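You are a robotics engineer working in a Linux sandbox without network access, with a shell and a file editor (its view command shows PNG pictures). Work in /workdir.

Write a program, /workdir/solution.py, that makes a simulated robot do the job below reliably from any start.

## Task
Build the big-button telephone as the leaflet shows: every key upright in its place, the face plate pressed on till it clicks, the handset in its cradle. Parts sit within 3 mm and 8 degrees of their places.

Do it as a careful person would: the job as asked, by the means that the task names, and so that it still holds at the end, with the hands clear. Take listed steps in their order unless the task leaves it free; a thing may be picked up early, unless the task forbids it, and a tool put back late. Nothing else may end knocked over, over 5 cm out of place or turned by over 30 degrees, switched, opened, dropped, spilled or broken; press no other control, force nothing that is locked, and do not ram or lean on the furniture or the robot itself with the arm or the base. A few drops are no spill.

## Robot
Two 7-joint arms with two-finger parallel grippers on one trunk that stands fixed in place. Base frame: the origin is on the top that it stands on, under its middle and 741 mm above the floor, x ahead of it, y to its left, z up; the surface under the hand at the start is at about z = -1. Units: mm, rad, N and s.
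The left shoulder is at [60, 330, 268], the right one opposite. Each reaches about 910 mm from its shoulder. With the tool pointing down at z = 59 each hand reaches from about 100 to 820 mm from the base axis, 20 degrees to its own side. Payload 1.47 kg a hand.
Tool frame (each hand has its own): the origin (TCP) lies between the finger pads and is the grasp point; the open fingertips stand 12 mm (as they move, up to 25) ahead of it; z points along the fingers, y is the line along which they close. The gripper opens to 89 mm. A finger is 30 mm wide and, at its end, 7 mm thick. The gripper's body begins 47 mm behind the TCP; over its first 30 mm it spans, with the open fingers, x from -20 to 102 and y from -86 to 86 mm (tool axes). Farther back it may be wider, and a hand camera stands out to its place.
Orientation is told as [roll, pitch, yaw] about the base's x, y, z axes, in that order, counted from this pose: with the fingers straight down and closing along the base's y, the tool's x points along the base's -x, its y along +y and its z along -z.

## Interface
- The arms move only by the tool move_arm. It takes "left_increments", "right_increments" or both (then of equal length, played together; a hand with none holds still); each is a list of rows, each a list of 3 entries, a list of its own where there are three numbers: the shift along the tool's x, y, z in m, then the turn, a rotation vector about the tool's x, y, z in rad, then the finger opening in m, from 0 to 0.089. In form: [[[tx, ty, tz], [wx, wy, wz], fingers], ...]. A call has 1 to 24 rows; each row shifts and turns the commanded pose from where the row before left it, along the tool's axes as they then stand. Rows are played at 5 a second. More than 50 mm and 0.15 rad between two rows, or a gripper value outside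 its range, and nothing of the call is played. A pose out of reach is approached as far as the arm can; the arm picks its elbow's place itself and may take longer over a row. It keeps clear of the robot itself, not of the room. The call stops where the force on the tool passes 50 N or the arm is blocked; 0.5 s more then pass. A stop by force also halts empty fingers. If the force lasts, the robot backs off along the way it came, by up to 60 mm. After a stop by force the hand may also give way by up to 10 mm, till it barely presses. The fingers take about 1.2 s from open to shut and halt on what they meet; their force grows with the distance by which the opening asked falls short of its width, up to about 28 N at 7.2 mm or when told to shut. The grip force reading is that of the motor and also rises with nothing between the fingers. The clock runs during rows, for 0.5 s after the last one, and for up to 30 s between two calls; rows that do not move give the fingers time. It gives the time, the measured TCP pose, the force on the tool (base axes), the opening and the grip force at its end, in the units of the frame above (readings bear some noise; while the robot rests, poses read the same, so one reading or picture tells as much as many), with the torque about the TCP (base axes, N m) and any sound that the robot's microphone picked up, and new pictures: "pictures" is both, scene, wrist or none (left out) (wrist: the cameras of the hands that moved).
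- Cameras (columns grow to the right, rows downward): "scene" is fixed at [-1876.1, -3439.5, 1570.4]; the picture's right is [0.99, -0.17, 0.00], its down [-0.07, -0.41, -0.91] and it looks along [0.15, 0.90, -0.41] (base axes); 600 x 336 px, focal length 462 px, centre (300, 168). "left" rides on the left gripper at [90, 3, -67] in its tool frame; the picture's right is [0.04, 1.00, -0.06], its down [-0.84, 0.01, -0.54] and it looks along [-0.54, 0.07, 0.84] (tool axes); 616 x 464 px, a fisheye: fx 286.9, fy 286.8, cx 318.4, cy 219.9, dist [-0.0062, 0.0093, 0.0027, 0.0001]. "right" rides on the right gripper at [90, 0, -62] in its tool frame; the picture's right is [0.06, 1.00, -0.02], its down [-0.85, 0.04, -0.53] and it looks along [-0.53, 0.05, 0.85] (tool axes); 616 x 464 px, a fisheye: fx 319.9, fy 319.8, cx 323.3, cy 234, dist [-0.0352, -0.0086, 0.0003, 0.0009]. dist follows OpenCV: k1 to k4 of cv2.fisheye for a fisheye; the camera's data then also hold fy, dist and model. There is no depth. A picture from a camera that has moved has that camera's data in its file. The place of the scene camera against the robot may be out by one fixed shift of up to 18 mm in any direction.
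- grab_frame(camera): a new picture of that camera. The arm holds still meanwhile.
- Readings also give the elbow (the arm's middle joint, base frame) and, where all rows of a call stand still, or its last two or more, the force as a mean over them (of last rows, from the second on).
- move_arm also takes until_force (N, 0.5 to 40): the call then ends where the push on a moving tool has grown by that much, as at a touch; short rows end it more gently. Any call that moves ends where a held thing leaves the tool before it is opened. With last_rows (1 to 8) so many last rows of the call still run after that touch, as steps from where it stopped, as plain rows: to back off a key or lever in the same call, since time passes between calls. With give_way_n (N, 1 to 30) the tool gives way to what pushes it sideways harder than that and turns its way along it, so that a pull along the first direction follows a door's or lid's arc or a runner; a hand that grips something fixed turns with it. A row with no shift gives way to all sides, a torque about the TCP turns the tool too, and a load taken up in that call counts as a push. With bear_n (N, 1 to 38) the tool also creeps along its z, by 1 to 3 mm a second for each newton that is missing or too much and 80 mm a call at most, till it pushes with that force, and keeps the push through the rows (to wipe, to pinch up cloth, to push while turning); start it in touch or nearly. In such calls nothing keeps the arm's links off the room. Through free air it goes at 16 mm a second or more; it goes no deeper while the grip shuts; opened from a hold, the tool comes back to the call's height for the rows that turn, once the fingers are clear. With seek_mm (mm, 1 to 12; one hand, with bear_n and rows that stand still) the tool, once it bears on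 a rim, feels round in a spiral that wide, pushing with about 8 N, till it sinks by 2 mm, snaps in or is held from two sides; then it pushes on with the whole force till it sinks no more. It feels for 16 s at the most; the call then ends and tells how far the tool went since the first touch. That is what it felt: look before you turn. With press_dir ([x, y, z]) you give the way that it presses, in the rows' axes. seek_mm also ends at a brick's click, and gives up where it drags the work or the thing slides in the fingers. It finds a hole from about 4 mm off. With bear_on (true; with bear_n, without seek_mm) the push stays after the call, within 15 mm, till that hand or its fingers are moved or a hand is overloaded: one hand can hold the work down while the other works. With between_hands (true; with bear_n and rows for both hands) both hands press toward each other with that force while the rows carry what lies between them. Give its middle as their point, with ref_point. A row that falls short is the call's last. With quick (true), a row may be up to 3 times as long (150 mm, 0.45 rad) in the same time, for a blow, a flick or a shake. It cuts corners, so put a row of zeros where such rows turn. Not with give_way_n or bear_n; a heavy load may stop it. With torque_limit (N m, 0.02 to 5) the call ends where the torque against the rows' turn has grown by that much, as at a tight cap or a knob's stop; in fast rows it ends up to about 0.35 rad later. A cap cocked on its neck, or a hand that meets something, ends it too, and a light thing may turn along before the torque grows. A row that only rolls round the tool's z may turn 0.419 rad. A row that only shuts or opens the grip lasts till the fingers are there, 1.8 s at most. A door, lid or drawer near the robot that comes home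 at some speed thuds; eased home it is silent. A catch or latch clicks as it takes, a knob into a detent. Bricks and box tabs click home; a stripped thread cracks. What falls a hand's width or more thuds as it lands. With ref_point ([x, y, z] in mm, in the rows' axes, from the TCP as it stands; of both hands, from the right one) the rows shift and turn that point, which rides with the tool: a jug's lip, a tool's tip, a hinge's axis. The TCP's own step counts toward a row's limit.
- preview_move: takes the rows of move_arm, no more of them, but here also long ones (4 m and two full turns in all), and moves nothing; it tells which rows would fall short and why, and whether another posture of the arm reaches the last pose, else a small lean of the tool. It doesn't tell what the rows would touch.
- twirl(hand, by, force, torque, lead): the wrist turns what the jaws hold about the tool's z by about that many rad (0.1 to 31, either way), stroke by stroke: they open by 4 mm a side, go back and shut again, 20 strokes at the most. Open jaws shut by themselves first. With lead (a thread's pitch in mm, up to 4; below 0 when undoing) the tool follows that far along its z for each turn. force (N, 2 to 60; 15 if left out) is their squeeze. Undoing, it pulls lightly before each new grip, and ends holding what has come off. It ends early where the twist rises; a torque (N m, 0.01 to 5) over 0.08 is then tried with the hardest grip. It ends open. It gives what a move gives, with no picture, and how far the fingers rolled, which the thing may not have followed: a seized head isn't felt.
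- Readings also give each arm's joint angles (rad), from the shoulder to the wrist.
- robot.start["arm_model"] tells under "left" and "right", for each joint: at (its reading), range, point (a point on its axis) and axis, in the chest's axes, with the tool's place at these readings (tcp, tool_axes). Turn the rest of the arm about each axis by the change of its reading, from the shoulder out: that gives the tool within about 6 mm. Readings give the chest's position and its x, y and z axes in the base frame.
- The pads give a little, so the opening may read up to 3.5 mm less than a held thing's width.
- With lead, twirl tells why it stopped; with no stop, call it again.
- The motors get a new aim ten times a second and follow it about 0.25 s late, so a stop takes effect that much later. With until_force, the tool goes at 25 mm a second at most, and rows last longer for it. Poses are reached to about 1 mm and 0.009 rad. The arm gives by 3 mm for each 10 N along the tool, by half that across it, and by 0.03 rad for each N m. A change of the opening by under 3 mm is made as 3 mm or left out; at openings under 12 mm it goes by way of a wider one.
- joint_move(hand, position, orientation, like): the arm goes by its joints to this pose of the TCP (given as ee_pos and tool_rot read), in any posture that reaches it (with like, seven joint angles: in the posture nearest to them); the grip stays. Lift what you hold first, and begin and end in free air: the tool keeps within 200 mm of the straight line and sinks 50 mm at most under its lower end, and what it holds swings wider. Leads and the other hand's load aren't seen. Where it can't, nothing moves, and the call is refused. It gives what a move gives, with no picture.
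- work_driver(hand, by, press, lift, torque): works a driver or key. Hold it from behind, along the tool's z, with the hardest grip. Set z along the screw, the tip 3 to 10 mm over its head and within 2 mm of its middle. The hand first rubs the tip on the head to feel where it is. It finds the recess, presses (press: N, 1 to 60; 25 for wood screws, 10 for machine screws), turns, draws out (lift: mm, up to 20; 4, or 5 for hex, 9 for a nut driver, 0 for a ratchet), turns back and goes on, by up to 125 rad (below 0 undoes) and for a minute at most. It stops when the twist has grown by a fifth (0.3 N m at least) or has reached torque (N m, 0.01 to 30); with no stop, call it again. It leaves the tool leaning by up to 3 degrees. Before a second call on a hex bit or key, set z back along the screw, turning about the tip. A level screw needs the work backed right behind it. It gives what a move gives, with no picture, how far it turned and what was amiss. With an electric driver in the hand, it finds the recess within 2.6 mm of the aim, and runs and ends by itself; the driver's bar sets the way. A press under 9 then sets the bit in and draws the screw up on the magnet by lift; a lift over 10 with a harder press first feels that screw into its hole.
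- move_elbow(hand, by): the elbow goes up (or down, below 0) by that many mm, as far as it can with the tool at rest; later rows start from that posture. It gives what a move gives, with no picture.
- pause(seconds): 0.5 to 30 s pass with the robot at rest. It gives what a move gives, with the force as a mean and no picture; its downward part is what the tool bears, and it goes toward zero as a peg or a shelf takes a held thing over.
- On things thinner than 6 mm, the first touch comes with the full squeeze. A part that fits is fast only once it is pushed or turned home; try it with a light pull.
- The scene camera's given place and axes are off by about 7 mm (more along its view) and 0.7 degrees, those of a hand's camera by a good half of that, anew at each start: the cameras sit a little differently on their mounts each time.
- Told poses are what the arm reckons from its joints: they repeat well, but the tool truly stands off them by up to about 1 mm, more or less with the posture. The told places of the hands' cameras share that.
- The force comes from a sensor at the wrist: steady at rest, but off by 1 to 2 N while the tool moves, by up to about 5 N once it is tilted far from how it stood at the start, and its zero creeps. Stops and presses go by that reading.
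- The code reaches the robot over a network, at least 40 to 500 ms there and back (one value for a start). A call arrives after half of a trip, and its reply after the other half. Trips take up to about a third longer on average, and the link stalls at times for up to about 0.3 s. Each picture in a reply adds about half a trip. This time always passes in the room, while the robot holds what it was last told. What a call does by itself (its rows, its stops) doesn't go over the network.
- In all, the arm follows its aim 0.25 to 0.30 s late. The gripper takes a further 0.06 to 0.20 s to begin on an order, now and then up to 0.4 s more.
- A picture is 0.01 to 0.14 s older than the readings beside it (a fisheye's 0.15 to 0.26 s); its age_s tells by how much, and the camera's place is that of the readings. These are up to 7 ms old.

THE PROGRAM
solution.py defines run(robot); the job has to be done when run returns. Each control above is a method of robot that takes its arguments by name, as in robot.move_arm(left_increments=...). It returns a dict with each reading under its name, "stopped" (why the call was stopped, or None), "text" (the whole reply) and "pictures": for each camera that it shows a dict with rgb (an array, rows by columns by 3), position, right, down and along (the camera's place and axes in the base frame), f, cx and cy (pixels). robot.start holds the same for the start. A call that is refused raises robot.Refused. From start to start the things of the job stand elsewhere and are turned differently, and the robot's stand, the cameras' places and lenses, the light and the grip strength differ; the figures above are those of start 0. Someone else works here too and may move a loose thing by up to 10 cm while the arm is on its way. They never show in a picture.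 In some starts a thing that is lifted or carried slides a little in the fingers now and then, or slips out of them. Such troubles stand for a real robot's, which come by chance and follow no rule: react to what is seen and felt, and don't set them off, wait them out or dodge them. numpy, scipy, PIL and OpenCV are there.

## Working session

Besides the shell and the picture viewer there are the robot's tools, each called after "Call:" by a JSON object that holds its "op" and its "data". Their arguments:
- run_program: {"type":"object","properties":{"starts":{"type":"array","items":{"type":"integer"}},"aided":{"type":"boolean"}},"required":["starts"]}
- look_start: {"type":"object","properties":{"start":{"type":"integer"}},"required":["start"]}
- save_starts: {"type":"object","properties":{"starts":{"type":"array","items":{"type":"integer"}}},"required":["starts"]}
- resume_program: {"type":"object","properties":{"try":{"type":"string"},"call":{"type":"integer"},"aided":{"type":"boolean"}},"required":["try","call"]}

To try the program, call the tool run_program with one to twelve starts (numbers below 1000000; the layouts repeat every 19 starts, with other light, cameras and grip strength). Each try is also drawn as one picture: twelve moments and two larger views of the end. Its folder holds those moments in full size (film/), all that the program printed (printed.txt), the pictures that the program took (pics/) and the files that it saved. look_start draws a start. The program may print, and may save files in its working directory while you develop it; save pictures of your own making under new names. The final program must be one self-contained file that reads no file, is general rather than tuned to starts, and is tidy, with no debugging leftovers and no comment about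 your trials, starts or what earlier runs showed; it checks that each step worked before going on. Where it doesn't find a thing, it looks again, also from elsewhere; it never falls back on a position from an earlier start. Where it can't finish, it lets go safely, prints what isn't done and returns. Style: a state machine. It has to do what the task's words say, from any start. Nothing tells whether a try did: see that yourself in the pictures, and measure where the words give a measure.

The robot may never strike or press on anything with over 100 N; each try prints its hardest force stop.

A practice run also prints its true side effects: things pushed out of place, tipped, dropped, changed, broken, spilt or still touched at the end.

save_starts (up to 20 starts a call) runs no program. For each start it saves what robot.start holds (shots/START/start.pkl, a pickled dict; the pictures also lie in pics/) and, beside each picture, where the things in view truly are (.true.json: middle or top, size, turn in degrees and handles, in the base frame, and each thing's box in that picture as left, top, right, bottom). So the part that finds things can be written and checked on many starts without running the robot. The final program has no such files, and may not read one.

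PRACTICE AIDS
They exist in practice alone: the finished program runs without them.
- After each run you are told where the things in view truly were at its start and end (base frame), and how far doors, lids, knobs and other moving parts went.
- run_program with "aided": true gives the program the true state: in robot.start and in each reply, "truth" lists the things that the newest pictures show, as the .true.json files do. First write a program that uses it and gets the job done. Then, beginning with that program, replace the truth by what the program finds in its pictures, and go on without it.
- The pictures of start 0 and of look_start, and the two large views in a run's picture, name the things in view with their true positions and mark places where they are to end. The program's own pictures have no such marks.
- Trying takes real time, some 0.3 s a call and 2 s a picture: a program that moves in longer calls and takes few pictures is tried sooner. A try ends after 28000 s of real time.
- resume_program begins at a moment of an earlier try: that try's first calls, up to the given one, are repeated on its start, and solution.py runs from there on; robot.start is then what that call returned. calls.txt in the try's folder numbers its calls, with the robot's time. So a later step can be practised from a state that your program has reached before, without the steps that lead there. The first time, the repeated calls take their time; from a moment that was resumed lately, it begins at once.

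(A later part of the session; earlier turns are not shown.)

```bash
cd /workdir && cat src/30_vision* src/40_housing*
```

```text
# --------------------------------------------------------------------------- pictures

class View:
    """One picture of a hand's fisheye camera, with the place that it was taken from."""

    def __init__(self, arm):
        picture = arm.reply["pictures"][arm.side]
        self.arm, self.tool, self.opening = arm, arm.pose, arm.width
        self.rgb = cv2.GaussianBlur(np.asarray(picture["rgb"], np.float32), (0, 0), 0.6)
        self.focal = np.array([picture["f"], picture.get("fy", picture["f"])])
        self.centre = np.array([picture["cx"], picture["cy"]])
        self.distortion = np.array(picture["dist"])
        axes = np.column_stack([picture["right"], picture["down"], picture["along"]])
        self.told = Pose(picture["position"], Rotation.from_matrix(axes).as_matrix())

    @property
    def camera(self):
        return self.told @ self.arm.mount_error

    def project(self, points, camera=None):
        local = (camera or self.camera).local(points)
        aside = norm(local[..., :2], axis=-1) + 1e-9
        angle = np.arctan2(aside, local[..., 2])
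        bent = angle * np.polyval(np.r_[self.distortion[::-1], 1.0], np.minimum(angle, 1.3) ** 2)
        return self.centre + self.focal * local[..., :2] * (bent / aside)[..., None]

    def sees(self, points, blocks=()):
        """Tells for each point whether it is in the picture and hidden by neither the hand nor the blocks."""
        pixels, eye = self.project(points), self.camera.p
        seen = ((pixels > 3) & (pixels < np.array(self.rgb.shape[1::-1]) - 4)).all(-1)
        seen &= norm(pixels - self.centre, axis=-1) < 0.48 * self.rgb.shape[1]
        rays = self.tool.local(points) - self.tool.local(eye)
        near_hand = seen & (rays[..., 0] < -0.55 * rays[..., 2])
        hand = [block.placed(self.tool) for block in finger_blocks(self.opening) + hand_blocks(self.opening)[:-3]]
        seen[near_hand] = ~np.any([block.hides(eye, points[near_hand], 1.0) for block in hand], axis=0)
        for block in blocks:
            seen &= ~block.hides(eye, points)
        return seen

    def sample(self, pixels):
        pixels = pixels.astype(np.float32)
        return cv2.remap(self.rgb, pixels[..., 0], pixels[..., 1], cv2.INTER_CUBIC, borderMode=cv2.BORDER_REPLICATE)

    def colours(self, points):
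        points = np.asarray(points, float)
        return self.sample(self.project(points.reshape(-1, *points.shape[-2:]))).reshape(points.shape)

    def grid_on(self, plane, spacing):
        """Points in a frame's xy plane, as far round the camera as it sees them steeply enough."""
        x, y, height = plane.local(self.camera.p)
        return plane_grid(plane @ Pose((x, y, 0)), 1.15 * height, 1.15 * height, spacing)

    def pixels_per_mm(self, point):
        return self.focal[0] / norm(point - self.camera.p)


def plane_grid(pose, half_x, half_y, spacing):
    """Points in the xy plane of a frame; rows run along its y, columns along its x."""
    x, y = np.meshgrid(*(spacing * np.arange(-round(half / spacing), round(half / spacing) + 1)
                         for half in (half_x, half_y)))
    return pose(np.stack([x, y, np.zeros_like(x)], -1))


# An edge model has a row for each sample: its point, its tangent, a direction across the
# edge, and the change of colour that is expected in that direction (zero for any change).
LIGHTER = np.ones(3) / 3
DARKER = -LIGHTER
LESS_GREEN = np.array([0.3, -0.8, 0.5])
LESS_YELLOW = np.array([0.15, -1.2, 1.05])
LESS_BLUE = np.array([0.0, 0.5, -0.8])
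ANY_CHANGE = np.zeros(3)


def straight_edge(start, end, across, change, spacing, margin=2.5):
    start, end = np.array(start, float), np.array(end, float)
    length = norm(end - start)
    tangent = (end - start) / length
    along = np.linspace(margin, length - margin, max(3, round(length / spacing)))
    return np.hstack([start + along[:, None] * tangent, np.tile(np.r_[tangent, across, change], (len(along), 1))])


def rectangle_edges(centre, size, change, spacing=5.0):
    """A level rectangle; the change of colour is counted outward."""
    half, sides = np.array([size[0] / 2, size[1] / 2, 0]), []
    for quarter in range(4):
        outward, along, _ = spin(quarter * np.pi / 2).T
        middle = centre + outward * half
        sides.append(straight_edge(middle - along * half, middle + along * half, outward, change, spacing))
    return np.vstack(sides)


def circle_edges(centre, radius, change, count=32):
    angles = np.arange(count) * 2 * np.pi / count
    outward = np.column_stack([np.cos(angles), np.sin(angles), np.zeros(count)])
    return np.hstack([centre + radius * outward, np.cross(UP, outward), outward, np.tile(change, (count, 1))])


def outline_edges(corners, rounding, eye, change, spacing):
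    """The outline, seen from `eye`, of a convex body that reaches `rounding` beyond its corners."""
    rays = corners - eye
    forward = rays.mean(0)
    flat = rays @ np.linalg.svd(forward[None])[2][1:].T * norm(forward) / (rays @ forward)[:, None]
    hull, edges = corners[cv2.convexHull(flat.astype(np.float32), returnPoints=False).ravel()], []
    for start, end in zip(hull, np.roll(hull, 1, axis=0)):
        outward = np.cross(end - start, start - eye)
        outward *= -np.sign(outward @ forward) / norm(outward)
        edges.append(straight_edge(start + rounding * outward, end + rounding * outward, outward, change, spacing, 1.5))
    return np.vstack(edges)


def placed_edges(edges, pose, scale=1.0):
    return np.hstack([pose(scale * edges[:, :3]), edges[:, 3:6] @ pose.R.T, edges[:, 6:9] @ pose.R.T, edges[:, 9:]])


class EdgeMatch:
    """For each sample of an edge model, the likeliest edge within `radius` pixels in a view."""

    def __init__(self, view, camera, edges, radius):
        pixels = view.project(edges[:, :3], camera)
        tangent = view.project(edges[:, :3] + 0.1 * edges[:, 3:6], camera) - pixels
        across = view.project(edges[:, :3] + 0.1 * edges[:, 6:9], camera) - pixels
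        tangent /= norm(tangent, axis=1, keepdims=True) + 1e-12
        self.normal = tangent[:, ::-1] * (-1, 1)
        self.normal *= np.where((self.normal * across).sum(1, keepdims=True) < 0, -1, 1)

        offsets = np.arange(-radius - 1, radius + 1.1, 0.5)
        spots = pixels[:, None] + offsets[:, None] * self.normal[:, None]
        profile = sum(view.sample(spots + k * tangent[:, None]) for k in (-1.2, 0, 1.2)) / 3
        slope = profile[:, 2:] - profile[:, :-2]
        strength = np.where(edges[:, 9:].any(1, keepdims=True), (slope * edges[:, None, 9:]).sum(2),
                            norm(slope, axis=2) / np.sqrt(3) - 0.7)
        before, here, after, offsets = strength[:, :-2], strength[:, 1:-1], strength[:, 2:], offsets[2:-2]
        peaks = (here > 1.5) & (here >= before) & (here >= after)
        best = np.arange(len(edges)), np.argmax(peaks * here * np.exp(-(offsets / radius) ** 2), 1)
        bend = np.minimum(before[best] - 2 * here[best] + after[best], -1e-6)
        offset = offsets[best[1]] + np.clip(0.25 * (before[best] - after[best]) / bend, -0.5, 0.5)
        self.view, self.found, self.pixels = view, peaks[best], pixels + offset[:, None] * self.normal

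    def errors(self, camera, points):
        return ((self.view.project(points, camera) - self.pixels) * self.normal).sum(1)[self.found]


def fit_edges(views, models, arrange, leeway, radii):
    """Finds the unknowns that lay an edge model for each view onto the edges in its picture.

    `arrange(unknowns)` gives the model's pose and scale and each view's camera. `leeway` tells how
    far each unknown may be from zero. Gives the unknowns and each view's share of samples that fit.
    """
    leeway = np.asarray(leeway, float)
    unknowns = np.zeros(len(leeway))

    def errors(values):
        pose, scale, cameras = arrange(values * leeway)
        return [match.errors(camera, pose(scale * model[:, :3]))
                for match, camera, model in zip(matches, cameras, models)]

    for radius in radii:
        pose, scale, cameras = arrange(unknowns * leeway)
        matches = [EdgeMatch(view, camera, placed_edges(model, pose, scale), radius)
                   for view, camera, model in zip(views, cameras, models)]
        error = np.concatenate(errors(unknowns))
        slopes = np.column_stack([(np.concatenate(errors(unknowns + 1e-3 * unit)) - error) / 1e-3
                                  for unit in np.eye(len(leeway))])
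        step = np.zeros(len(leeway))
        for tolerance in np.maximum(radius / np.arange(1.0, 6.0), 0.7):
            weights = 1 / (1 + ((error + slopes @ step) / tolerance) ** 2) ** 2
            step = -np.linalg.solve(slopes.T * weights @ slopes + np.eye(len(leeway)),
                                    slopes.T @ (weights * error) + unknowns)
        unknowns += step
    shares = [np.sum(abs(error) < max(0.9, 0.4 * view.pixels_per_mm(pose.p))) / len(model)
              for view, error, model in zip(views, errors(unknowns), models)]
    return unknowns * leeway, shares


def peaks_of(scores, count, apart):
    """The cells with the highest scores that lie so many cells apart."""
    scores, cells = scores.astype(np.float32), []
    for _ in range(count):
        row, column = np.unravel_index(scores.argmax(), scores.shape)
        cells.append((row, column))
        cv2.circle(scores, (int(column), int(row)), round(apart), -1.0, -1)
    return cells


def find_outlines(view, edges, plane, yaws, spacing, count, scales=(1.0,)):
    """Searches a view for a flat edge model that lies in a frame's xy plane. Gives the likeliest (pose, scale)."""
    grid = view.grid_on(plane, spacing)
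    picture = cv2.GaussianBlur(np.log(np.maximum(view.colours(grid), 0) + 25), (0, 0), 0.7)
    dx, dy = cv2.Sobel(picture, -1, 1, 0, scale=1 / 8), cv2.Sobel(picture, -1, 0, 1, scale=1 / 8)
    weight = view.sees(grid) / ((dx * dx + dy * dy).sum(2) + 0.003)
    fields = [cv2.GaussianBlur((field.sum(2) * weight).astype(np.float32), (0, 0), 0.7)
              for field in (dx * dx - dy * dy, 2 * dx * dy)]

    trials = list(itertools.product(yaws, scales))
    best, best_trial = np.full(grid.shape[:2], -1.0, np.float32), np.zeros(grid.shape[:2], int)
    for index, (yaw, scale) in enumerate(trials):
        model = placed_edges(edges, Pose(R=spin(yaw)), scale / spacing)
        cells = model[:, :2].round().astype(int)
        half, angles, score = abs(cells).max(), 2 * np.arctan2(model[:, 7], model[:, 6]), 0
        for field, values in zip(fields, (np.cos(angles), np.sin(angles))):
            kernel = np.zeros((2 * half + 1, 2 * half + 1), np.float32)
            np.add.at(kernel, (cells[:, 1] + half, cells[:, 0] + half), values / len(model))
            score = score + cv2.filter2D(field, -1, kernel, borderType=cv2.BORDER_CONSTANT)
        best_trial[score > best] = index
        best = np.maximum(best, score)

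    found = [(grid[cell], *trials[best_trial[cell]]) for cell in peaks_of(best, count, 12 / spacing)]
    return [(Pose(point, plane.R @ spin(yaw)), scale) for point, yaw, scale in found]


# --------------------------------------------------------------------------- the housing

class Housing:
    """The telephone's base. Its frame lies in the middle of its deck; sizes are for scale 1."""

    SIZE = np.array([202.0, 188.0, 21.0])
    KEYPAD, KEY_PITCH = np.array([33.7, -33.5, 0.0]), np.array([32.0, 25.0])
    BOARD_POCKET, SPEAKER_RING = np.array([33.7, 54.9, 0.0]), np.array([-67.2, 0.1, 0.0])
    BARE_SPOT = (-29.0, -10.0, 0.0)
    EDGES = np.vstack([
        rectangle_edges(KEYPAD, KEY_PITCH * (3, 4), LIGHTER),
        rectangle_edges(BOARD_POCKET, (107.4, 53.6), LIGHTER),
        rectangle_edges(SPEAKER_RING + (0, 64.4, 0), (47.9, 48.9), LIGHTER, 4.0),
        rectangle_edges(SPEAKER_RING - (0, 64.4, 0), (47.9, 48.9), LIGHTER, 4.0),
        circle_edges(SPEAKER_RING + 3.8 * UP, 17.6, LIGHTER, 20),
        circle_edges(SPEAKER_RING + 3.8 * UP, 20.15, DARKER, 20),
        rectangle_edges(-1.5 * UP, (200.6, 187.4), DARKER, 10.0)])

    def __init__(self, pose, scale):
        self.pose, self.scale = pose, scale

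    @classmethod
    def find(cls, view):
        """Searches an overview picture for the housing. Gives None if it does not show."""
        found = []
        for pose, scale in find_outlines(view, cls.EDGES, Pose().raised(cls.SIZE[2] + 4),
                                         np.radians(np.arange(0, 360, 3.0)), 4.0, 3, (0.94, 0.98, 1.02, 1.06)):
            housing = cls(pose, scale)
            found.append((housing.refit([view], (10, 10, 0.01, 0.1, 0.05), (10, 6, 4, 2)), housing))
        share, housing = max(found, key=lambda entry: entry[0])
        trace("housing", [round(entry[0], 2) for entry in found], housing.pose, housing.scale)  # DEV
        return housing if share > 0.5 else None

    def edges_in(self, view, blocks):
        return self.EDGES[view.sees(self.pose(self.scale * self.EDGES[:, :3]), blocks)]

    def refit(self, views, leeway, radii, mount_leeway=(0.0, 0.0), blocks=(), least_share=0.0):
        """Fits the place, turn and size of the housing, and the error of the camera's mount, to the views."""
        arm = views[0].arm
        models = [self.edges_in(view, blocks) for view in views]
        if min(map(len, models)) < 40:
            return 0.0

        def arrange(unknowns):
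            mount_error = arm.mount_error @ Pose(unknowns[5:8], turn(unknowns[8:]))
            return (self.pose.moved(unknowns[:3], unknowns[3] * UP), self.scale + unknowns[4],
                    [view.told @ mount_error for view in views])

        unknowns, shares = fit_edges(views, models, arrange, np.r_[leeway, np.repeat(mount_leeway, 3)], radii)
        if min(shares) >= least_share:
            self.pose, self.scale, cameras = arrange(unknowns)
            arm.mount_error = views[0].told.inverse() @ cameras[0]
        return min(shares)

    @property
    def floor(self):
        """The height of the mat that the housing stands on."""
        return self.pose.p[2] - self.scale * self.SIZE[2]

    @property
    def mat(self):
        """The room over and under the mat, whose brackets hold the housing."""
        return Box(self.scale * np.array([-389, -134, -900]), self.scale * np.array([456, 193, 900]), self.pose)

    def spot(self, point):
        """The frame, with the housing's axes, at a point of its drawing."""
        return self.pose @ Pose(self.scale * np.asarray(point))
```

```bash
cd /workdir && cat src/45_parts*
```

```text
# --------------------------------------------------------------------------- the parts

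TILTS = [np.zeros(3)] + [0.4 * spin(k * np.pi / 3)[0] for k in range(6)]
MOST_TILT = 0.8


class Part:
    """A loose part. Its frame lies in the middle of its underside; the sizes of each kind are for scale 1.

    SEAT is its place in the housing's frame and ENTRY the height over it at which it begins to go in.
    FACE is the height of the edges that it is searched by. TURNS leave it looking as it did. Each of
    its GRIPS gives the tool's yaw, the x and y between the fingertips, and the width between them;
    the fingertips come down to GRIP_LEVEL.
    """

    SIZE = SEAT = ENTRY = FACE = EDGES = GRIPS = GRIP_LEVEL = PRESS = TINTS = None
    TURNS = (0.0, np.pi)
    RAISED = ()
    LIES_AT = RELEASE = DEEPER = 0.0
    HOVER = (0.0, 0.0, 22.0)
    CLICKS = False
    CERTAIN, SHOWING = 0.8, 0.55

    def __init__(self, name, scale):
        self.name, self.scale, self.size = name, scale, scale * np.array(self.SIZE)
        self.grip_depth = self.size[2] - scale * self.GRIP_LEVEL
        self.pose, self.certainty = None, 0.0
        self.handled = self.seated = False

    def forget(self):
        self.pose, self.certainty = None, 0.0

    def edges(self, eye):
        hidden = [Box(*corners).hides(eye, self.EDGES[:, :3], -0.3) for corners in self.RAISED]
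        return self.EDGES[~np.any(hidden, axis=0)] if hidden else self.EDGES

    def blocks(self, pose):
        x, y, z = self.SIZE
        body = (-x / 2, -y / 2, 0), (x / 2, y / 2, self.FACE if self.RAISED else z)
        return [Box(*(self.scale * np.array(corners)), pose) for corners in (body, *self.RAISED)]

    def fit(self, pose, views, leeway, reach, axes=np.eye(3), blocks=()):
        """Fits a pose, whose edges may be `reach` mm out, to the views. Gives it with the least share that fits.

        `leeway` tells how far the part may be shifted along the axes and turned about them.
        The told place of each earlier view may be a little out against that of the last.
        """
        models, pivot = [], pose(self.scale * self.FACE * UP)
        for view in views:
            edges = self.edges(pose.local(view.camera.p) / self.scale)
            models.append(edges[view.sees(pose(self.scale * edges[:, :3]), blocks)])
            if len(models[-1]) < 0.3 * len(edges):
                return pose, 0.0
        cameras, leeway = [view.camera for view in views], np.r_[leeway, [0.3] * 3 * (len(views) - 1)]

        def arrange(unknowns):
            motion = Pose(pivot + axes @ unknowns[:3], turn(axes @ unknowns[3:6])) @ Pose(-pivot)
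            earlier = [Pose(camera.p + shift, camera.R) for camera, shift in zip(cameras, unknowns[6:].reshape(-1, 3))]
            return motion @ pose, self.scale, earlier + cameras[-1:]

        sharpness, best = max(view.pixels_per_mm(pivot) for view in views), (pose, 0.0)
        for widest in (reach / 3, reach):
            radii = np.maximum(np.ceil(widest * sharpness * 0.65 ** np.arange(6)), 2)
            unknowns, shares = fit_edges(views, models, arrange, leeway, radii)
            if min(shares) > best[1] + 0.02:
                best = arrange(unknowns)[0], min(shares)
        return best

    def measure(self, views):
        """Where the part lies by two views. A tilt too small to be told from none is taken for none."""
        pose, share = self.fit(self.pose, views, (5, 5, 6, 0.2, 0.2, 0.1), 6.0)
        trace("free %.2f" % share, pose)  # DEV
        if pose.tilt * self.size.max() < 2.4:
            face = Pose().raised(self.scale * self.FACE)
            level = Pose(pose(face.p), spin(pose.yaw)) @ face.inverse()
            return self.fit(level, views, (5, 5, 6, 1e-5, 1e-5, 0.1), 1.0)
        return pose, share

    def settle(self, rough, view, tilts=TILTS):
        """Fits a roughly known pose to a view, trying these tilts as long as it fits badly."""
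        reach, face = 4 + self.size.max() / 15, Pose(rough(self.scale * self.FACE * UP))
        best = self.fit(rough, [view], (10, 10, 4, 0.06, 0.06, 0.2), reach)
        for tilt in tilts:
            if best[1] > 0.88:
                break
            pose = face.moved(0.0, tilt) @ face.inverse() @ rough
            for _ in range(2):
                pose, share = self.fit(pose, [view], (10, 10, 8, 0.3, 0.3, 0.2), reach)
            if share > best[1] + 0.05 and pose.tilt < MOST_TILT:
                best = pose, share
        return best

    def search(self, view, floor, tilts):
        """Looks all over a view for this part, lying face up. Gives (pose, certainty), the likeliest first."""
        found, face = [], self.scale * self.FACE
        spacing, radius = max(self.size.max() / 60, 1.3), self.size.max() / 2
        yaws = np.arange(0, 2 * np.pi / len(self.TURNS), 1.5 * spacing / radius)
        plane = Pose().raised(floor + self.LIES_AT + face)
        for pose, _ in find_outlines(view, self.edges(1e3 * UP), plane, yaws, spacing, 5, [self.scale]):
            pose, share = self.settle(pose.raised(-face), view, tilts)
            if view.sees(pose(self.scale * self.edges(1e3 * UP)[:, :3])).mean() > 0.7 and self.has_its_colour(view, pose):
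                found.append((pose, share))
        return sorted(found, key=lambda entry: -entry[1])

    def has_its_colour(self, view, pose):
        if not self.TINTS:
            return True
        top = plane_grid(pose @ Pose(self.size * UP), *0.36 * self.size[:2], 2.5)
        red, green, blue = np.log(np.maximum(view.colours(top)[view.sees(top)], 0) + 10).T
        self.last = np.median(green - red), np.median(green - blue), np.std(red - blue), np.std(green)  # DEV
        return len(red) > 0 and all(low < np.median(tint) < high and np.std(tint) < 0.09
                                    for tint, (low, high) in zip((green - red, green - blue), self.TINTS))


class Board(Part):
    SIZE, FACE, LIES_AT = (105.9, 51.7, 10.0), 1.7, 7.0
    SEAT, ENTRY, SHOWING = Housing.BOARD_POCKET - 11.4 * UP, 11.4, 0.35
    RAISED = [((-36.4, -16.3, 1.7), (36.4, 16.3, 10.0))]
    GRIPS, GRIP_LEVEL = [(0.0, 0.0, 0.0, 32.6)], 3.2
    EDGES = np.vstack([rectangle_edges(FACE * UP, SIZE, LESS_GREEN, 2.5),
                       rectangle_edges(10.0 * UP, (72.7, 32.7), ANY_CHANGE, 8.0),
                       circle_edges(np.array([45.2, 13.4, 9.8]), 3.8, LESS_BLUE, 10),
                       circle_edges(np.array([-45.2, -13.4, 9.8]), 3.8, LESS_BLUE, 10)])


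class Speaker(Part):
    SIZE, FACE = (34.4, 34.4, 11.0), 11.0
    SEAT, ENTRY = Housing.SPEAKER_RING, 3.8
    TURNS = tuple(np.arange(12) * np.pi / 6)
    GRIPS, GRIP_LEVEL = [(yaw, 0.0, 0.0, 34.2) for yaw in TURNS[:6]], 4.5
    PRESS = (0.0, 0.0, FACE), 18.0
    EDGES = np.vstack([circle_edges(FACE * UP, 17.2, DARKER), circle_edges(FACE * UP, 15.2, LIGHTER),
                       circle_edges(FACE * UP, 4.3, DARKER, 16)])


class Display(Part):
    SIZE, FACE = (66.9, 26.8, 17.3), 17.3
    SEAT, ENTRY = Board.SEAT + Board.FACE * UP, 8.3
    GRIPS, GRIP_LEVEL = [(0.0, x, 0.0, 26.8) for x in (0.0, -22.0, 22.0)], 9.5
    PRESS = (0.0, 0.0, FACE), 13.0
    CERTAIN, TINTS = 0.68, ((-0.2, 0.17), (0.05, 0.5))
    EDGES = np.vstack([rectangle_edges(FACE * UP, SIZE, ANY_CHANGE, 2.0),
                       rectangle_edges(FACE * UP, (61.6, 21.2), LESS_YELLOW, 2.5)])


class Plate(Part):
    SIZE, FACE, LIES_AT = (121.4, 175.3, 16.2), 3.0, 6.0
    SEAT, ENTRY = np.array([33.7, 0.35, 0.0]), 13.0
    TURNS = (0.0,)
    RAISED = [((-43.0, 21.2, 3.0), (43.0, 34.8, 16.2))]
    GRIPS, GRIP_LEVEL = [(0.0, 0.0, 28.0, 13.6)], 4.8
    PRESS, CLICKS = ((0.0, 28.0, 16.2), 0.0), True
    EDGES = np.vstack([rectangle_edges(FACE * UP, SIZE, ANY_CHANGE),
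                       rectangle_edges(np.array([0.0, 54.6, FACE]), (69.0, 28.9), LIGHTER)]
                      + [rectangle_edges(np.array([32.0 * i, 3.6 - 25.0 * j, 3.0]), (27.1, 20.4), LIGHTER, 7.0)
                         for i in (-1, 0, 1) for j in range(4)])


class Handset(Part):
    SIZE, FACE = (46.0, 178.0, 40.0), 34.0
    SEAT, ENTRY = Housing.SPEAKER_RING - 7.7 * UP, 7.7
    GRIPS, GRIP_LEVEL = [(np.pi / 2, 0.0, y, 46.0) for y in (0.0, -20.0, 20.0)], 20.0
    HOVER = (-70.0, 0.0, 30.0)
    CERTAIN, TINTS = 0.87, ((-0.22, 0.12), (-0.15, 0.35))
    CORE = np.array([(x, end * y, z) for x in (-21, 21) for end in (-1, 1)
                     for y, z in ((0.5, 38.0), (73.0, 34.0), (87.0, 22.0), (86.0, 2.0))])

    def edges(self, eye):
        edges = outline_edges(self.CORE, 2.0, eye, ANY_CHANGE, 3.0)
        return edges[(edges[:, 2] > 15) | (abs(edges[:, 1]) > 46)]


LEGENDS = """\
                   |                   |        ..         |          ...      |                   |                   |
       .+++:       |      .:+++:.      |      :++++:.      |         .+++:     |    .:++:++++:     |       :::::.      |
     .:####:       |     :+#####+:     |    .+######+.     |        .+###:     |    .########+     |     .:#####+.     |
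    .+#####:       |    .+##+++##+.    |    :###+:+##+     |        :####:     |    .##++++++:     |     :###++##:     |
    .##:+##:       |    :##+. .+##.    |    :##:  :##+.    |       .#####:     |    :##+           |    .+#+. .+#:     |
    .:. +##:       |    .:+:   +##:    |    .::.  .##+.    |      .+#++##:     |    :##:           |    :##:   ..      |
        +##:       |          .+##.    |        ..:##+     |      :##::##:     |    :##+:++:.      |    :##:.::.       |
        +##:       |         .+##+.    |       :+###+.     |     .##: :##:     |    :#######+:     |    +##+####+.     |
        +##:       |        .+##+.     |       :###+:      |    .+#+. :##:     |    :###++###+.    |    +####+###+.    |
        +##:       |       .+##+:      |       .:++##+     |    :##.  :##:     |    :++:. .+##:    |    +##+..:+##.    |
        +##:       |      :+##+.       |          .+##.    |   .+#+:::+##+:.   |           +##:    |    :##:   +##:    |
        +##:       |     :+##:.        |    :::    +##:    |   :###########:   |     ..    :##:    |    :##:   +##:    |
        +##:       |    .+##:.         |   .+##:  .+##:    |   .++++++####+.   |    +#+.  .+##:    |    :##+. .+##:    |
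    ..::+##:::.    |    :###+:++::.    |    :###+++##+.    |    ......+##:.    |    +##+::+##+.    |    .+##+:+##+.    |
    :#########+    |    +#########:    |    .+######+:     |          :##:     |    .+######+:     |     .+######:     |
    .+##+##+##+    |    :+++++++++:    |      :++++:.      |          :++:     |     .:+##++.      |      .++##+:      |
      .. ......    |     ..........    |        ...        |           ..      |       ....        |        ...        |
                   |    :: .::. .::.   |   .::..::..:::.   |    .:::... ...    |    .:.......      |  .:..:.:....::.   |
                   |   .:+.:+:::::..   |   ::.::::..::.    |    ::...::::::    |     :::::.::      |  :+::+:+::::::+.  |
   .++++++++++:    |   :++::+:+:+.     |   :: ::+:..+::.   |    ::.::++++::    |     ::++:.::      |  .+::+::::::..:.  |
    .:.::.::::.    |   :::::::+:+::.   |   :+:::::..:..    |    :::+:+::+::    |   .::::::::+..    |  .:+:::::+::..:.  |
                   |   :..:.:::..::.   |   .::...:...      |    .:::.:..::.    |   .::.:..::++:    |  ..:.:...:..::.   |
                   |                   |                   |                   |                   |                   |
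                   |         .         |                   |                   |                   |        .    .     |
    :+++++++++:    |      ::+++:.      |      .:+++:       |                   |      .:+++:.      |       :+.  :+.    |
    :#########+    |     :######+:     |     :######+      |                   |     .+#####+.     |       +#. .+#.    |
    :+++++++##:    |    .###::+##+.    |    .###+++##:     |        ..         |    .+##+++##:     |      .++. .#+     |
          .+#+.    |    :##+  .+##.    |    :##+. :##+.    |        +#.        |    .##+. :##+.    |     ..#+. :#+     |
          :##:     |    :##+  .+##.    |    +##:   +##.    |      :++#++.      |    :##:  .+##.    |    :++##++###+.   |
         .##+.     |    .+#+. :##+.    |    +##:   +##:    |      :####+.      |    :##:   +##:    |    +###++###++.   |
         +##:      |     :+##+##+.     |    :##+  .+##:    |      .+###.       |    +##:   +##:    |     .+#. .++.     |
        :##+       |     .+#####+.     |    :###+:+###:    |      .#++#:       |    +##:   +##:    |     .++  .#+      |
       .+##.       |    .+#+:::##+.    |     +#####+##:    |       :..:.       |    +##:   +##:    |     :#+. :#+.     |
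       :##+.       |    :##:   +##:    |      :+++:+##:    |                   |    :##:   +##:    |   .+###++###+:    |
       +##:        |    +##:   :##:    |           +##.    |                   |    :##:  .+##.    |   .+##+++##++:    |
      .+##.        |    +##:   +##:    |    .++:  :##+.    |                   |    .##+. .##+.    |    .++. .#+..     |
      .##+.        |    :##+:.:###:    |    .###::+##:     |                   |     +##+:+##:     |    .#+  .#+       |
      :##+         |    .+#######:     |     :######+.     |                   |     .+#####+.     |    :#:  :#:       |
      :##+         |     .:+++++:.     |      :++++:.      |                   |      .++++:.      |    :+.  :+.       |
       ...         |        ...        |         .         |                   |        ...        |     .    .        |
   .:.........:.   |   .::::. ::. ..   |...:..:......:..:: |                   |        ..         |                   |
  .::::::::::::.   |    :+.+:.+:+.:.   |.::+::::+:.:::..:: |     .. ..  ..     |       .:+:        |     ..........    |
  .+:::.::+:::::   |    :: :: :::::.   |.+::::.:+: .+: .:. |   .:+++++++++:    |       .:+:.       |    :+++++++++:    |
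  .:. :::::.::::   |    :+ ::.+.:+:    | :+:+:.::: .:..::. |    ::::::::::.    |        .:.        |    .:::::::::.    |
       .:     .    |    .. .::: .:.    | ::.:...... . .:::.|                   |         .         |                   |
                   |                   |                   |                   |                   |                   |
"""


def legend_picture(number, spacing, half, yaw=0.0):
    """A key's legend on a square grid as that of plane_grid, and where on the grid the key's top is."""
    block, column = divmod(number, 6)
    lines = LEGENDS.splitlines()[23 * block:23 * block + 23][::-1]
    drawn = np.array([[" .:+#".index(mark) / 4 for mark in line[20 * column:20 * column + 19]] for line in lines])
    x, y, _ = plane_grid(Pose(R=spin(-yaw)), half, half, spacing).astype(np.float32).transpose(2, 0, 1)
    picture = cv2.remap(drawn.astype(np.float32), x / 0.75 + 9, y / 0.75 + 11, cv2.INTER_CUBIC)
    return picture, (abs(x) < 11.0) & (abs(y) < 8.0)


class Key(Part):
    SIZE, FACE = (25.9, 18.9, 13.2), 13.2
    ENTRY, CERTAIN = 9.8, 0.86
    TURNS = (0.0,)
    GRIPS, GRIP_LEVEL, DEEPER = [(0.0, 0.0, 0.0, 19.0), (np.pi / 2, 0.0, 0.0, 26.0)], 7.1, 3.5
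    RELEASE, PRESS = 5.5, ((0.0, 0.0, FACE), 0.0)
    CORE = Box((-10.95, -7.45, 1.8), (10.95, 7.45, 11.1)).corners
    SIGNS = "123456789*0#"

    def __init__(self, number, scale):
        super().__init__(f"key {self.SIGNS[number]}", scale)
        row, column = divmod(number, 3)
        self.number, self.SEAT = number, Housing.KEYPAD + np.r_[Housing.KEY_PITCH * (column - 1, 1.5 - row), 0.8]
        picture = cv2.GaussianBlur(legend_picture(number, 0.1, 9.0)[0], (0, 0), 2)
        rims = cv2.findContours(np.uint8(picture > 0.45), cv2.RETR_LIST, cv2.CHAIN_APPROX_NONE)[0]
        x, y = np.vstack(rims)[::9, 0].T
        slope_y, slope_x = np.gradient(picture)
        inward = np.column_stack([slope_x[y, x], slope_y[y, x], 0 * x])
        bold = norm(inward, axis=1) > 0.048
        inward /= norm(inward, axis=1, keepdims=True)
        self.legend = np.column_stack([0.1 * x - 9, 0.1 * y - 9, 0 * x + self.FACE, np.cross(UP, inward), inward,
                                       np.tile(LIGHTER, (len(x), 1))])[bold]

    def edges(self, eye):
        return np.vstack([outline_edges(self.CORE, 2.0, eye, LIGHTER, 1.4), self.legend])


class LegendReader:
    """Finds keys in a view and tells them apart by their legends."""

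    SPACING, HALF, SHIFTS = 0.75, 13.5, 5
    YAWS = np.radians(np.arange(0, 360, 7.5))

    def __init__(self, scale):
        self.scale = scale
        drawn = [legend_picture(number, self.SPACING, self.HALF, yaw) for number in range(12) for yaw in self.YAWS]
        self.side = len(drawn[0][0])
        self.masks = np.array([mask.ravel() for _, mask in drawn[:len(self.YAWS)]], np.float32)
        bank = np.array([cv2.GaussianBlur(picture, (0, 0), 0.7) for picture, _ in drawn]).reshape(12, *self.masks.shape)
        bank = self.masks * (bank - ((bank * self.masks).sum(2) / self.masks.sum(1))[..., None])
        self.bank = bank / norm(bank, axis=2, keepdims=True)

    def read(self, view, top):
        """Reads a key's top that lies near the origin of the frame `top`.

        Gives (certainty, number, pose) for the best reading and for the best one the other way round.
        """
        spacing = self.SPACING * self.scale
        half = spacing * (self.side // 2 + self.SHIFTS)
        grey = view.colours(plane_grid(top, half, half, spacing)).min(2)
        patches = np.lib.stride_tricks.sliding_window_view(grey - grey.mean(), (self.side, self.side))
        patches = patches.reshape(-1, self.side ** 2).T
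        spread = self.masks @ patches ** 2 - (self.masks @ patches) ** 2 / self.masks.sum(1)[:, None]
        scores, readings = self.bank @ patches / np.sqrt(np.maximum(spread, 0) + 1000), []
        for _ in range(2):
            number, yaw, shift = np.unravel_index(scores.argmax(), scores.shape)
            y, x = np.array(divmod(shift, 2 * self.SHIFTS + 1)) - self.SHIFTS
            pose = top @ Pose((spacing * x, spacing * y, -self.scale * Key.FACE), spin(self.YAWS[yaw]))
            readings.append((float(scores.max()), int(number), pose))
            scores[:, np.cos(self.YAWS - self.YAWS[yaw]) > -0.9] = 0.0
        return readings

    def prints(self, view, floor):
        """The spots in a view that look like light print on a dark key."""
        grid = view.grid_on(Pose().raised(floor + self.scale * Key.FACE), self.scale)
        grey = np.maximum(view.colours(grid), 0).mean(2)
        narrow, wide = (cv2.getStructuringElement(cv2.MORPH_ELLIPSE, (size, size)) for size in (9, 11))
        ground = cv2.morphologyEx(grey, cv2.MORPH_OPEN, narrow)
        likeness = cv2.GaussianBlur(grey - ground, (0, 0), 3.5) / (cv2.dilate(ground, wide) + 10) * view.sees(grid)
        return [grid[cell] for cell in peaks_of(likeness, 40, 12) if likeness[cell] > 0.18]

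    def confirm(self, view, key, pose):
        """How well the legend that shows there agrees with a key in this pose."""
        for likeness, number, legend in self.read(view, pose @ Pose(key.size * UP)):
            if number == key.number and legend.R[:, 0] @ pose.R[:, 0] > 0.95:
                return likeness
        return 0.0

    def identify(self, view, spot, keys):
        """Gives (certainty, key, pose) for the key whose legend and outline fit best at a spot."""
        best = 0.0, None, None
        for tilts in (TILTS[:1], TILTS):
            pairs = sorted((self.read(view, Pose(spot, turn(tilt))) for tilt in tilts), key=lambda pair: -pair[0][0])
            clearest, _, pose = pairs[0][0]
            spot = pose(self.scale * Key.FACE * UP)
            for likeness, number, rough in itertools.chain(*pairs[:2]):
                key = keys[number]
                if likeness > max(0.7, clearest - 0.12) and view.sees(rough(key.scale * key.CORE[1::2])).all():
                    pose, share = key.settle(rough, view, TILTS[:1])
                    certainty = 0.3 * share + 0.7 * self.confirm(view, key, pose)
                    if certainty > best[0]:
                        best = certainty, key, pose
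                        self.last = (certainty - 0.3 * share) / 0.7, share  # DEV
            if best[0] > 0.935 or clearest < 0.5:
                break
        return best
```

```bash
cd /workdir && cat src/50_bench* src/60_pilot*
```

```text
# --------------------------------------------------------------------------- the work place

class Leaflet:
    """The leaflet on its easel behind the housing, which the hands have to keep clear of."""

    SIZE, SLOPE = (412.0, 297.0), turn((np.radians(59), 0.0, 0.0))
    EDGES = rectangle_edges(np.zeros(3), SIZE, ANY_CHANGE)
    LINES = np.vstack([rectangle_edges(np.array([0.0, -14.5, 0.0]), size, ANY_CHANGE)
                       for size in ((133.0, 257.0), (398.0, 85.5))])

    @classmethod
    def find(cls, view, housing):
        """Gives the room that it takes up; all of the room behind the housing if it does not show."""
        plane = housing.pose @ Pose((0.0, 290.0, 100.0), cls.SLOPE)
        (rough, scale), = find_outlines(view, np.vstack([cls.EDGES, cls.LINES]), plane, np.radians(np.arange(-6, 7)),
                                        3.0, 1, np.arange(0.9, 1.11, 0.025))
        rough = Pose(rough.p, plane.R)

        def arrange(unknowns):
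            return rough.moved(unknowns[:3], unknowns[3] * UP), scale + unknowns[4], [view.camera]

        edges = cls.EDGES[view.sees(rough(scale * cls.EDGES[:, :3]))]
        unknowns, (share,) = fit_edges([view], [edges], arrange, (8, 8, 8, 0.1, 0.02), (12, 8, 5, 3, 2))
        pose, scale, _ = arrange(unknowns)
        eye, foot = view.camera.p, pose((0.0, -scale * cls.SIZE[1] / 2, 0.0))
        stretch = (housing.floor - 6 - eye[2]) / (foot[2] - eye[2])
        pose, (x, y) = Pose(eye + stretch * (pose.p - eye), pose.R), stretch * scale * np.array(cls.SIZE) / 2 + 3
        trace("leaflet %.2f" % share, pose((0, -y + 3, 0)), "%.1f" % np.degrees(pose.yaw), round(2 * x - 6))  # DEV
        if share < 0.4:
            return Box((-900, -200, -200), (900, 160, 10), plane)
        return Box((-x, -y, -200), (x, y, 2), pose)


class Bench:
    """What is known of the housing, the parts and the things round them."""

    ROBOT_MAST = (Post((0, 0), 54, -30, 0), Post((0, 0), 49, 0, 56), Post((0, 0), 40, 56, 86),
                  Box((-125, -27, 86), (74, 27, 108)), Box((-150, -17, 108), (17, 17, 900)), Post((-88, 0), 36, 86, 125))

    def __init__(self, arms):
        self.fixtures = list(self.ROBOT_MAST)
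        for arm in arms:
            self.fixtures += [Post(arm.shoulder, 63, 0, 6), Post(arm.shoulder, 48, 0, 200), Post(arm.shoulder, 55, 200, 330)]
        self.housing = self.leaflet = self.reader = None
        self.parts, self.keys = [], []

    def lay_out(self):
        """Makes the parts, in the leaflet's order, at the housing's scale."""
        scale = self.housing.scale
        self.reader = LegendReader(scale)
        self.keys = [Key(number, scale) for number in range(12)]
        self.parts = [Board("circuit board", scale), Speaker("speaker", scale), Display("display", scale), *self.keys,
                      Plate("face plate", scale), Handset("handset", scale)]

    def find_housing_again(self, view):
        housing, before = self.housing, self.housing.pose
        for pose, _ in find_outlines(view, Housing.EDGES, before, np.arange(-0.8, 0.81, 0.05), 4.0, 3, [housing.scale]):
            housing.pose = pose
            if housing.refit([view], (10, 10, 1e-5, 0.1, 1e-5), (10, 6, 4, 2), blocks=self.seated_blocks()) > 0.6:
                return
        housing.pose = before

    def seat(self, part):
        return self.housing.spot(part.SEAT)

    def is_started(self, part):
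        """Tells whether a part has begun to go into its seat."""
        pose = self.seat(part).inverse() @ part.pose
        turned = min(abs(wrap(pose.yaw - yaw)) for yaw in part.TURNS)
        return norm(pose.p[:2]) < 3 and pose.p[2] < part.ENTRY - 1.5 and turned < 0.3 and pose.tilt < 0.2

    def is_buried(self, view, part, pose):
        """Tells whether a pose would put the part behind the leaflet, into the housing's body or under the table."""
        x, y, z = self.housing.pose.local(pose.p) / self.housing.scale
        if abs(x) < Housing.SIZE[0] / 2 - 5 and abs(y) < Housing.SIZE[1] / 2 - 5:
            return z < -14 or (z < -6 and part.size.max() > 50 and norm(pose.p - self.seat(part).p) > 12)
        return z < -Housing.SIZE[2] - 20 or self.leaflet.hides(view.camera.p, pose.p)

    def shows_seated(self, view, part):
        """Tells whether a view shows the part within 3 mm and a few degrees of its place."""
        seat = self.seat(part)
        pose, share = part.fit(seat, [view], (0.7, 0.7, 0.7, 0.01, 0.01, 0.05), 3.0, blocks=self.seated_blocks())
        trace("check %.2f" % share, seat.inverse() @ pose, trace_error(part, seat))  # DEV
        if part in self.keys and self.reader.confirm(view, part, pose) < 0.8:
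            return False
        return share > part.SHOWING and norm(pose.p - seat.p) < 3.0 and abs(wrap(pose.yaw - seat.yaw)) < 0.1

    def seated_blocks(self, but=None):
        return [block for part in self.parts if part.seated and part is not but for block in part.blocks(self.seat(part))]

    def low_obstacles(self, but):
        """The housing with its brackets and all parts but one."""
        x, y, z = self.housing.scale * Housing.SIZE * (0.5, 0.5, 1)
        loose = [part for part in self.parts if part.pose and not part.seated and part is not but]
        return ([Box((-x, -y, -z), (x, y, 0), self.housing.pose), Box((-x - 9, -y - 9, -z), (x + 9, y + 9, 8 - z), self.housing.pose)]
                + self.seated_blocks(but) + [block for part in loose for block in part.blocks(part.pose)])

    def notice(self, view, parts, floor, tilts=()):
        """Notes where these parts lie, at about the height `floor`. With one key, it notes all that show."""
        if any(part in self.keys for part in parts):
            found = [self.reader.identify(view, spot, self.keys) for spot in self.reader.prints(view, floor)]
            for certainty, key, pose in sorted(found, key=lambda entry: entry[0]):
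                if key and certainty > max(key.CERTAIN, key.certainty - 0.03) and not (key.seated or self.is_buried(view, key, pose)):
                    self.note(key, pose, certainty)
        for part in parts:
            if part not in self.keys:
                for pose, certainty in part.search(view, floor, tilts):
                    if certainty > part.CERTAIN and not self.is_buried(view, part, pose):
                        self.note(part, pose, certainty)
                        break

    def note(self, part, pose, certainty):
        for other in self.parts:
            if other is not part and other.pose and norm((other.pose.p - pose.p)[:2]) < 10:
                other.forget()
        trace("note", part.name, pose, "%.2f" % certainty) if not part.pose or norm(part.pose.p - pose.p) > 6 else None  # DEV
        part.pose, part.certainty = pose, certainty


# --------------------------------------------------------------------------- planning

CRUISE_HEIGHT = 52.0
SIDESTEPS = [np.zeros(3)] + [length * spin(k * np.pi / 4)[0] for length in (20, 40, 60) for k in range(8)]
HUBS = [(), ((290.0, 0.0),), ((330.0, 170.0),), ((330.0, -170.0),), ((200.0, 110.0),), ((200.0, -110.0),)]


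@functools.lru_cache(maxsize=None)
def hand_points(opening):
    """Points all over the hand, in the tool's frame."""
    return np.vstack([block.surface(5.0) for block in finger_blocks(opening)]
                     + [block.surface(18.0) for block in hand_blocks(opening)])


def tool_axes(yaw, lean=0.0):
    """Fingers down, leaning about the line along which they close; above zero this lifts the camera."""
    return spin(yaw) @ turn((0.0, lean, 0.0)) @ FINGERS_DOWN


class Grasp:
    """A way to hold a part: `held` is the part's pose in the tool's frame."""

    MOST_LEAN = 0.25

    def __init__(self, arm, part, held, width, opening):
        self.arm, self.part, self.held, self.width, self.opening = arm, part, held, width, opening

    def tool_for(self, pose):
        """Where the tool is when the part has this pose."""
        return pose @ self.held.inverse()

    @property
    def lean(self):
        return np.pi - self.held.tilt

    @property
    def length(self):
        """How far the part stretches along the pads."""
        return abs(self.held.R[0]) @ self.part.size

    def close_on(self, pose):
        """The fingers, closing on a part that lay at this pose, have centred it and turned it square to them."""
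        change = self.arm.pose.inverse() @ pose @ self.held.inverse()
        pads = (tip_length(self.width) - 4) * UP
        pitch = turn(turn_vector(change.R) * (0, 1, 0))
        self.held = Pose(change(pads) * (1, 0, 1), pitch) @ Pose(-pads) @ self.held

    def slides(self):
        """Poses that the part may have taken between the fingers, the likeliest first."""
        pads = Pose((tip_length(self.width) - 4) * UP)
        shifts = [x for x in (0, 10, -10, 20, -20, 30, -30) if abs(x) < 5 + self.length / 3]
        for pitch, z, x in itertools.product((0.0, 0.17, -0.17, 0.35, -0.35), (0, 8), shifts):
            yield pads @ Pose((x, 0, z), turn((0.0, pitch, 0.0))) @ pads.inverse() @ self.held

    def points(self):
        return np.vstack([hand_points(round(self.width))] + [block.surface(18.0) for block in self.part.blocks(self.held)])


class Planner:
    """Chooses ways and grasps that the arms can follow and that keep clear of what is on the bench."""

    LEANS = (0.0, 0.18, -0.18, 0.35, -0.35, 0.5, -0.5, -0.62, 0.7, 0.9)

    def __init__(self, bench):
        self.bench = bench

    def aloft(self, pose, points):
        """The pose, raised until the points pass over all that lies on the table."""
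        floor = self.bench.housing.floor if self.bench.housing else 0.0
        return pose.raised(max(0.0, floor + CRUISE_HEIGHT - pose(points)[:, 2].min()))

    def way_out(self, pose, points):
        """The nearest pose aloft, and well clear of the fixtures, to which the way is straight; or None."""
        aloft, points = self.aloft(pose, points), pose(points)
        near = [fixture for fixture in self.bench.fixtures if clearance(points, [fixture]) < 80]
        for sidestep in SIDESTEPS:
            shift = aloft.p + sidestep - pose.p
            if all(clearance(points + share * shift, near) > 3 + 7 * share for share in (1.0, 0.25, 0.5, 0.75)):
                return aloft.moved(sidestep)
        return None

    def is_free(self, arm, pose, points, margin=6.0):
        return arm.reach_margin(pose) > 0 and clearance(pose(points), self.bench.fixtures) > margin

    def sweep(self, arm, start, end, hubs):
        """Poses from start to end by way of the hubs, with the last joint turning evenly."""
        corners = np.array([start.p, *[(x, y, (start.p[2] + end.p[2]) / 2) for x, y in hubs], end.p])
        lengths = np.r_[0, np.cumsum(norm(np.diff(corners, axis=0), axis=1) + 1e-6)]
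        (lean, yaw), (last_lean, _) = lean_and_yaw(start.R @ FINGERS_DOWN), lean_and_yaw(end.R @ FINGERS_DOWN)
        twist = arm.twist_after(arm.twist_now(), end) - arm.twist_now()

        def pose_at(share):
            place = [np.interp(share * lengths[-1], lengths, values) for values in corners.T]
            leaning = turn(lean + share * (last_lean - lean))
            swing = wrap(arm.heading(Pose(place, leaning @ FINGERS_DOWN)) - arm.heading(start))
            return Pose(place, leaning @ tool_axes(yaw + swing + share * twist))

        shares = np.linspace(0, 1, 25)
        fine = [pose_at(share) for share in shares]
        rows = np.r_[0, np.cumsum([max(norm(b.p - a.p) / 40, norm(turn_vector(b.R @ a.R.T)) / 0.135, 1e-6)
                                   for a, b in zip(fine, fine[1:])])]
        return [pose_at(share) for share in np.interp(np.linspace(0, rows[-1], int(rows[-1]) + 2), rows, shares)]

    def route(self, arm, target, points):
        """The poses of a way to the target for a tool with these points, or None."""
        start, end = (self.way_out(pose, points) or self.aloft(pose, points) for pose in (arm.aim, target))
        margin = min(6.0, *(clearance(pose(points), self.bench.fixtures) - 1 for pose in (start, end)))
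        previews = 0
        for extra, hubs in itertools.product((0.0, 70.0, 220.0), HUBS):
            way = [self.aloft(pose.raised(-extra), points).raised(extra) for pose in self.sweep(arm, start, end, hubs)]
            if all(self.is_free(arm, pose, points, margin) for pose in way[1:]):
                poses = arm.line(*way, target, step=45.0)
                if arm.can_follow(poses):
                    return poses
                previews += 1
                if previews == 3:
                    break
        return None

    def placings(self, grasp, twist):
        """The part's poses in its seat that the arm can give it, the one with the least turning first."""
        arm, found = grasp.arm, []
        for yaw in grasp.part.TURNS:
            tool = grasp.tool_for(self.bench.seat(grasp.part) @ Pose(R=spin(yaw)))
            if abs(arm.twist(tool)) < EASY_TWIST and self.is_free(arm, tool, hand_points(round(grasp.width))):
                found.append((abs(arm.twist(tool) - twist), yaw))
        return sorted(found)

    def grasps(self, part, arms, busy_arm):
        """The ways to take a part from where it lies, the best first."""
        pose, found = part.pose, []
        ground = min(block.corners[:, 2].min() for block in part.blocks(pose))
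        near = [block for block in self.bench.low_obstacles(part) if block.distance(pose.p) < 170]
        near.append(Box((-300, -300, -50), (300, 300, -1), Pose(pose.p).at_height(ground)))
        for (yaw, x, y, width), flip, lean in itertools.product(part.GRIPS, (0.0, np.pi), self.LEANS):
            width *= part.scale
            level = part.GRIP_LEVEL - (abs(lean) > Grasp.MOST_LEAN) * part.DEEPER
            knuckle = part.scale * np.array([x, y, level]) + 15 * (np.cos(lean) + abs(np.sin(lean))) * UP
            held = (Pose(knuckle, tool_axes(yaw + flip, lean)) @ Pose((0, 0, 15 - tip_length(width)))).inverse()
            tool = pose @ held.inverse()
            able = [arm for arm in arms if arm.reach_margin(tool) > 0 and abs(arm.twist(tool)) < EASY_TWIST]
            if not able:
                continue
            room, opening = max((min(clearance(tool(hand_points(round(width + gap))), near), 0.2 * gap), round(width + gap))
                                for gap in (16, 11, 7))
            above = tool.raised(part.grip_depth + 14)
            points = np.vstack([tool(hand_points(opening)), above(hand_points(opening))])
            if room < -3 or clearance(points, self.bench.fixtures) < 4 or not self.way_out(above, hand_points(opening)):
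                continue
            far_out = max(0, abs(points[:, 1]).max() - 520, points[:, 0].max() - 700)
            cost = 2 * (3.2 - room) + 15 * (room < 0.5) + 12 * abs(lean) + far_out / 10
            cost += norm(np.subtract((x, y), part.GRIPS[0][1:3])) / 5
            for arm in able:
                grasp, twist = Grasp(arm, part, held, width, opening), arm.twist(tool)
                placings = self.placings(grasp, twist)
                turning = abs(twist - arm.twist_now()) + (placings[0][0] if placings else 20) + 4 * max(0, abs(twist) - 2.6)
                strain = max(0, 25 - arm.reach_margin(tool)) / 8
                found.append((cost + 0.4 * turning + strain + 1.5 * (arm is not busy_arm), grasp))
        return [grasp for _, grasp in sorted(found, key=lambda entry: entry[0])]

    def viewpoints(self, grasp):
        """Poses like that of a grasp, from which the camera looks down on the part."""
        part, arm, points = grasp.part, grasp.arm, hand_points(grasp.opening)
        tool = grasp.tool_for(part.pose)
        lean, _ = lean_and_yaw(tool.R @ FINGERS_DOWN)
        shares = max(0.0, 0.85 - grasp.length / 180), 0.3, 0.0
        for (height, righting), share in itertools.product(((115, 0.0), (165, 0.0), (205, 0.6)), shares):
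            pose = tool.moved(0.0, -righting * lean)
            offset = pose(arm.camera_in_tool.p) - part.pose.p
            rise = height + part.size[2] + part.size.max() / 4 - offset[2]
            pose = self.aloft(pose.moved(np.r_[-share * offset[:2], rise]), points)
            ray = (pose @ arm.camera_in_tool).local(part.pose.p)
            if ray[2] > 0.8 * norm(ray) and self.is_free(arm, pose, points):
                yield pose

    def resting_places(self, grasp):
        """Poses on free spots of the mat in which the held part could be put down, the handiest first."""
        arm, part, housing, found = grasp.arm, grasp.part, self.bench.housing, []
        obstacles, radius = self.bench.low_obstacles(part) + self.bench.fixtures, norm(part.size[:2]) / 2
        for x, y in itertools.product(np.arange(-330.0, 400.0, 25.0), np.arange(-105.0, 170.0, 25.0)):
            spot = housing.spot((x, y, -Housing.SIZE[2]))
            room = min(clearance(spot.p + 6 * UP, obstacles), 20 - housing.mat.distance(spot.p)) - radius
            if room < -0.4 * radius:
                continue
            for yaw in np.arange(8) * np.pi / 4:
                pose = spot @ Pose(R=spin(yaw))
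                tool = grasp.tool_for(pose)
                if arm.reach_margin(tool) > 15 and abs(arm.twist(tool)) < 2.6 and norm((spot.p - arm.shoulder)[:2]) > 270:
                    cost = norm(tool.p - arm.aim.p) / 100 + abs(arm.twist(tool) - arm.twist_now()) - min(room, 30) / 6
                    found.append((cost, pose))
        for _, pose in sorted(found, key=lambda entry: entry[0]):
            if clearance(grasp.tool_for(pose)(grasp.points()), obstacles) > 8:
                yield pose
```

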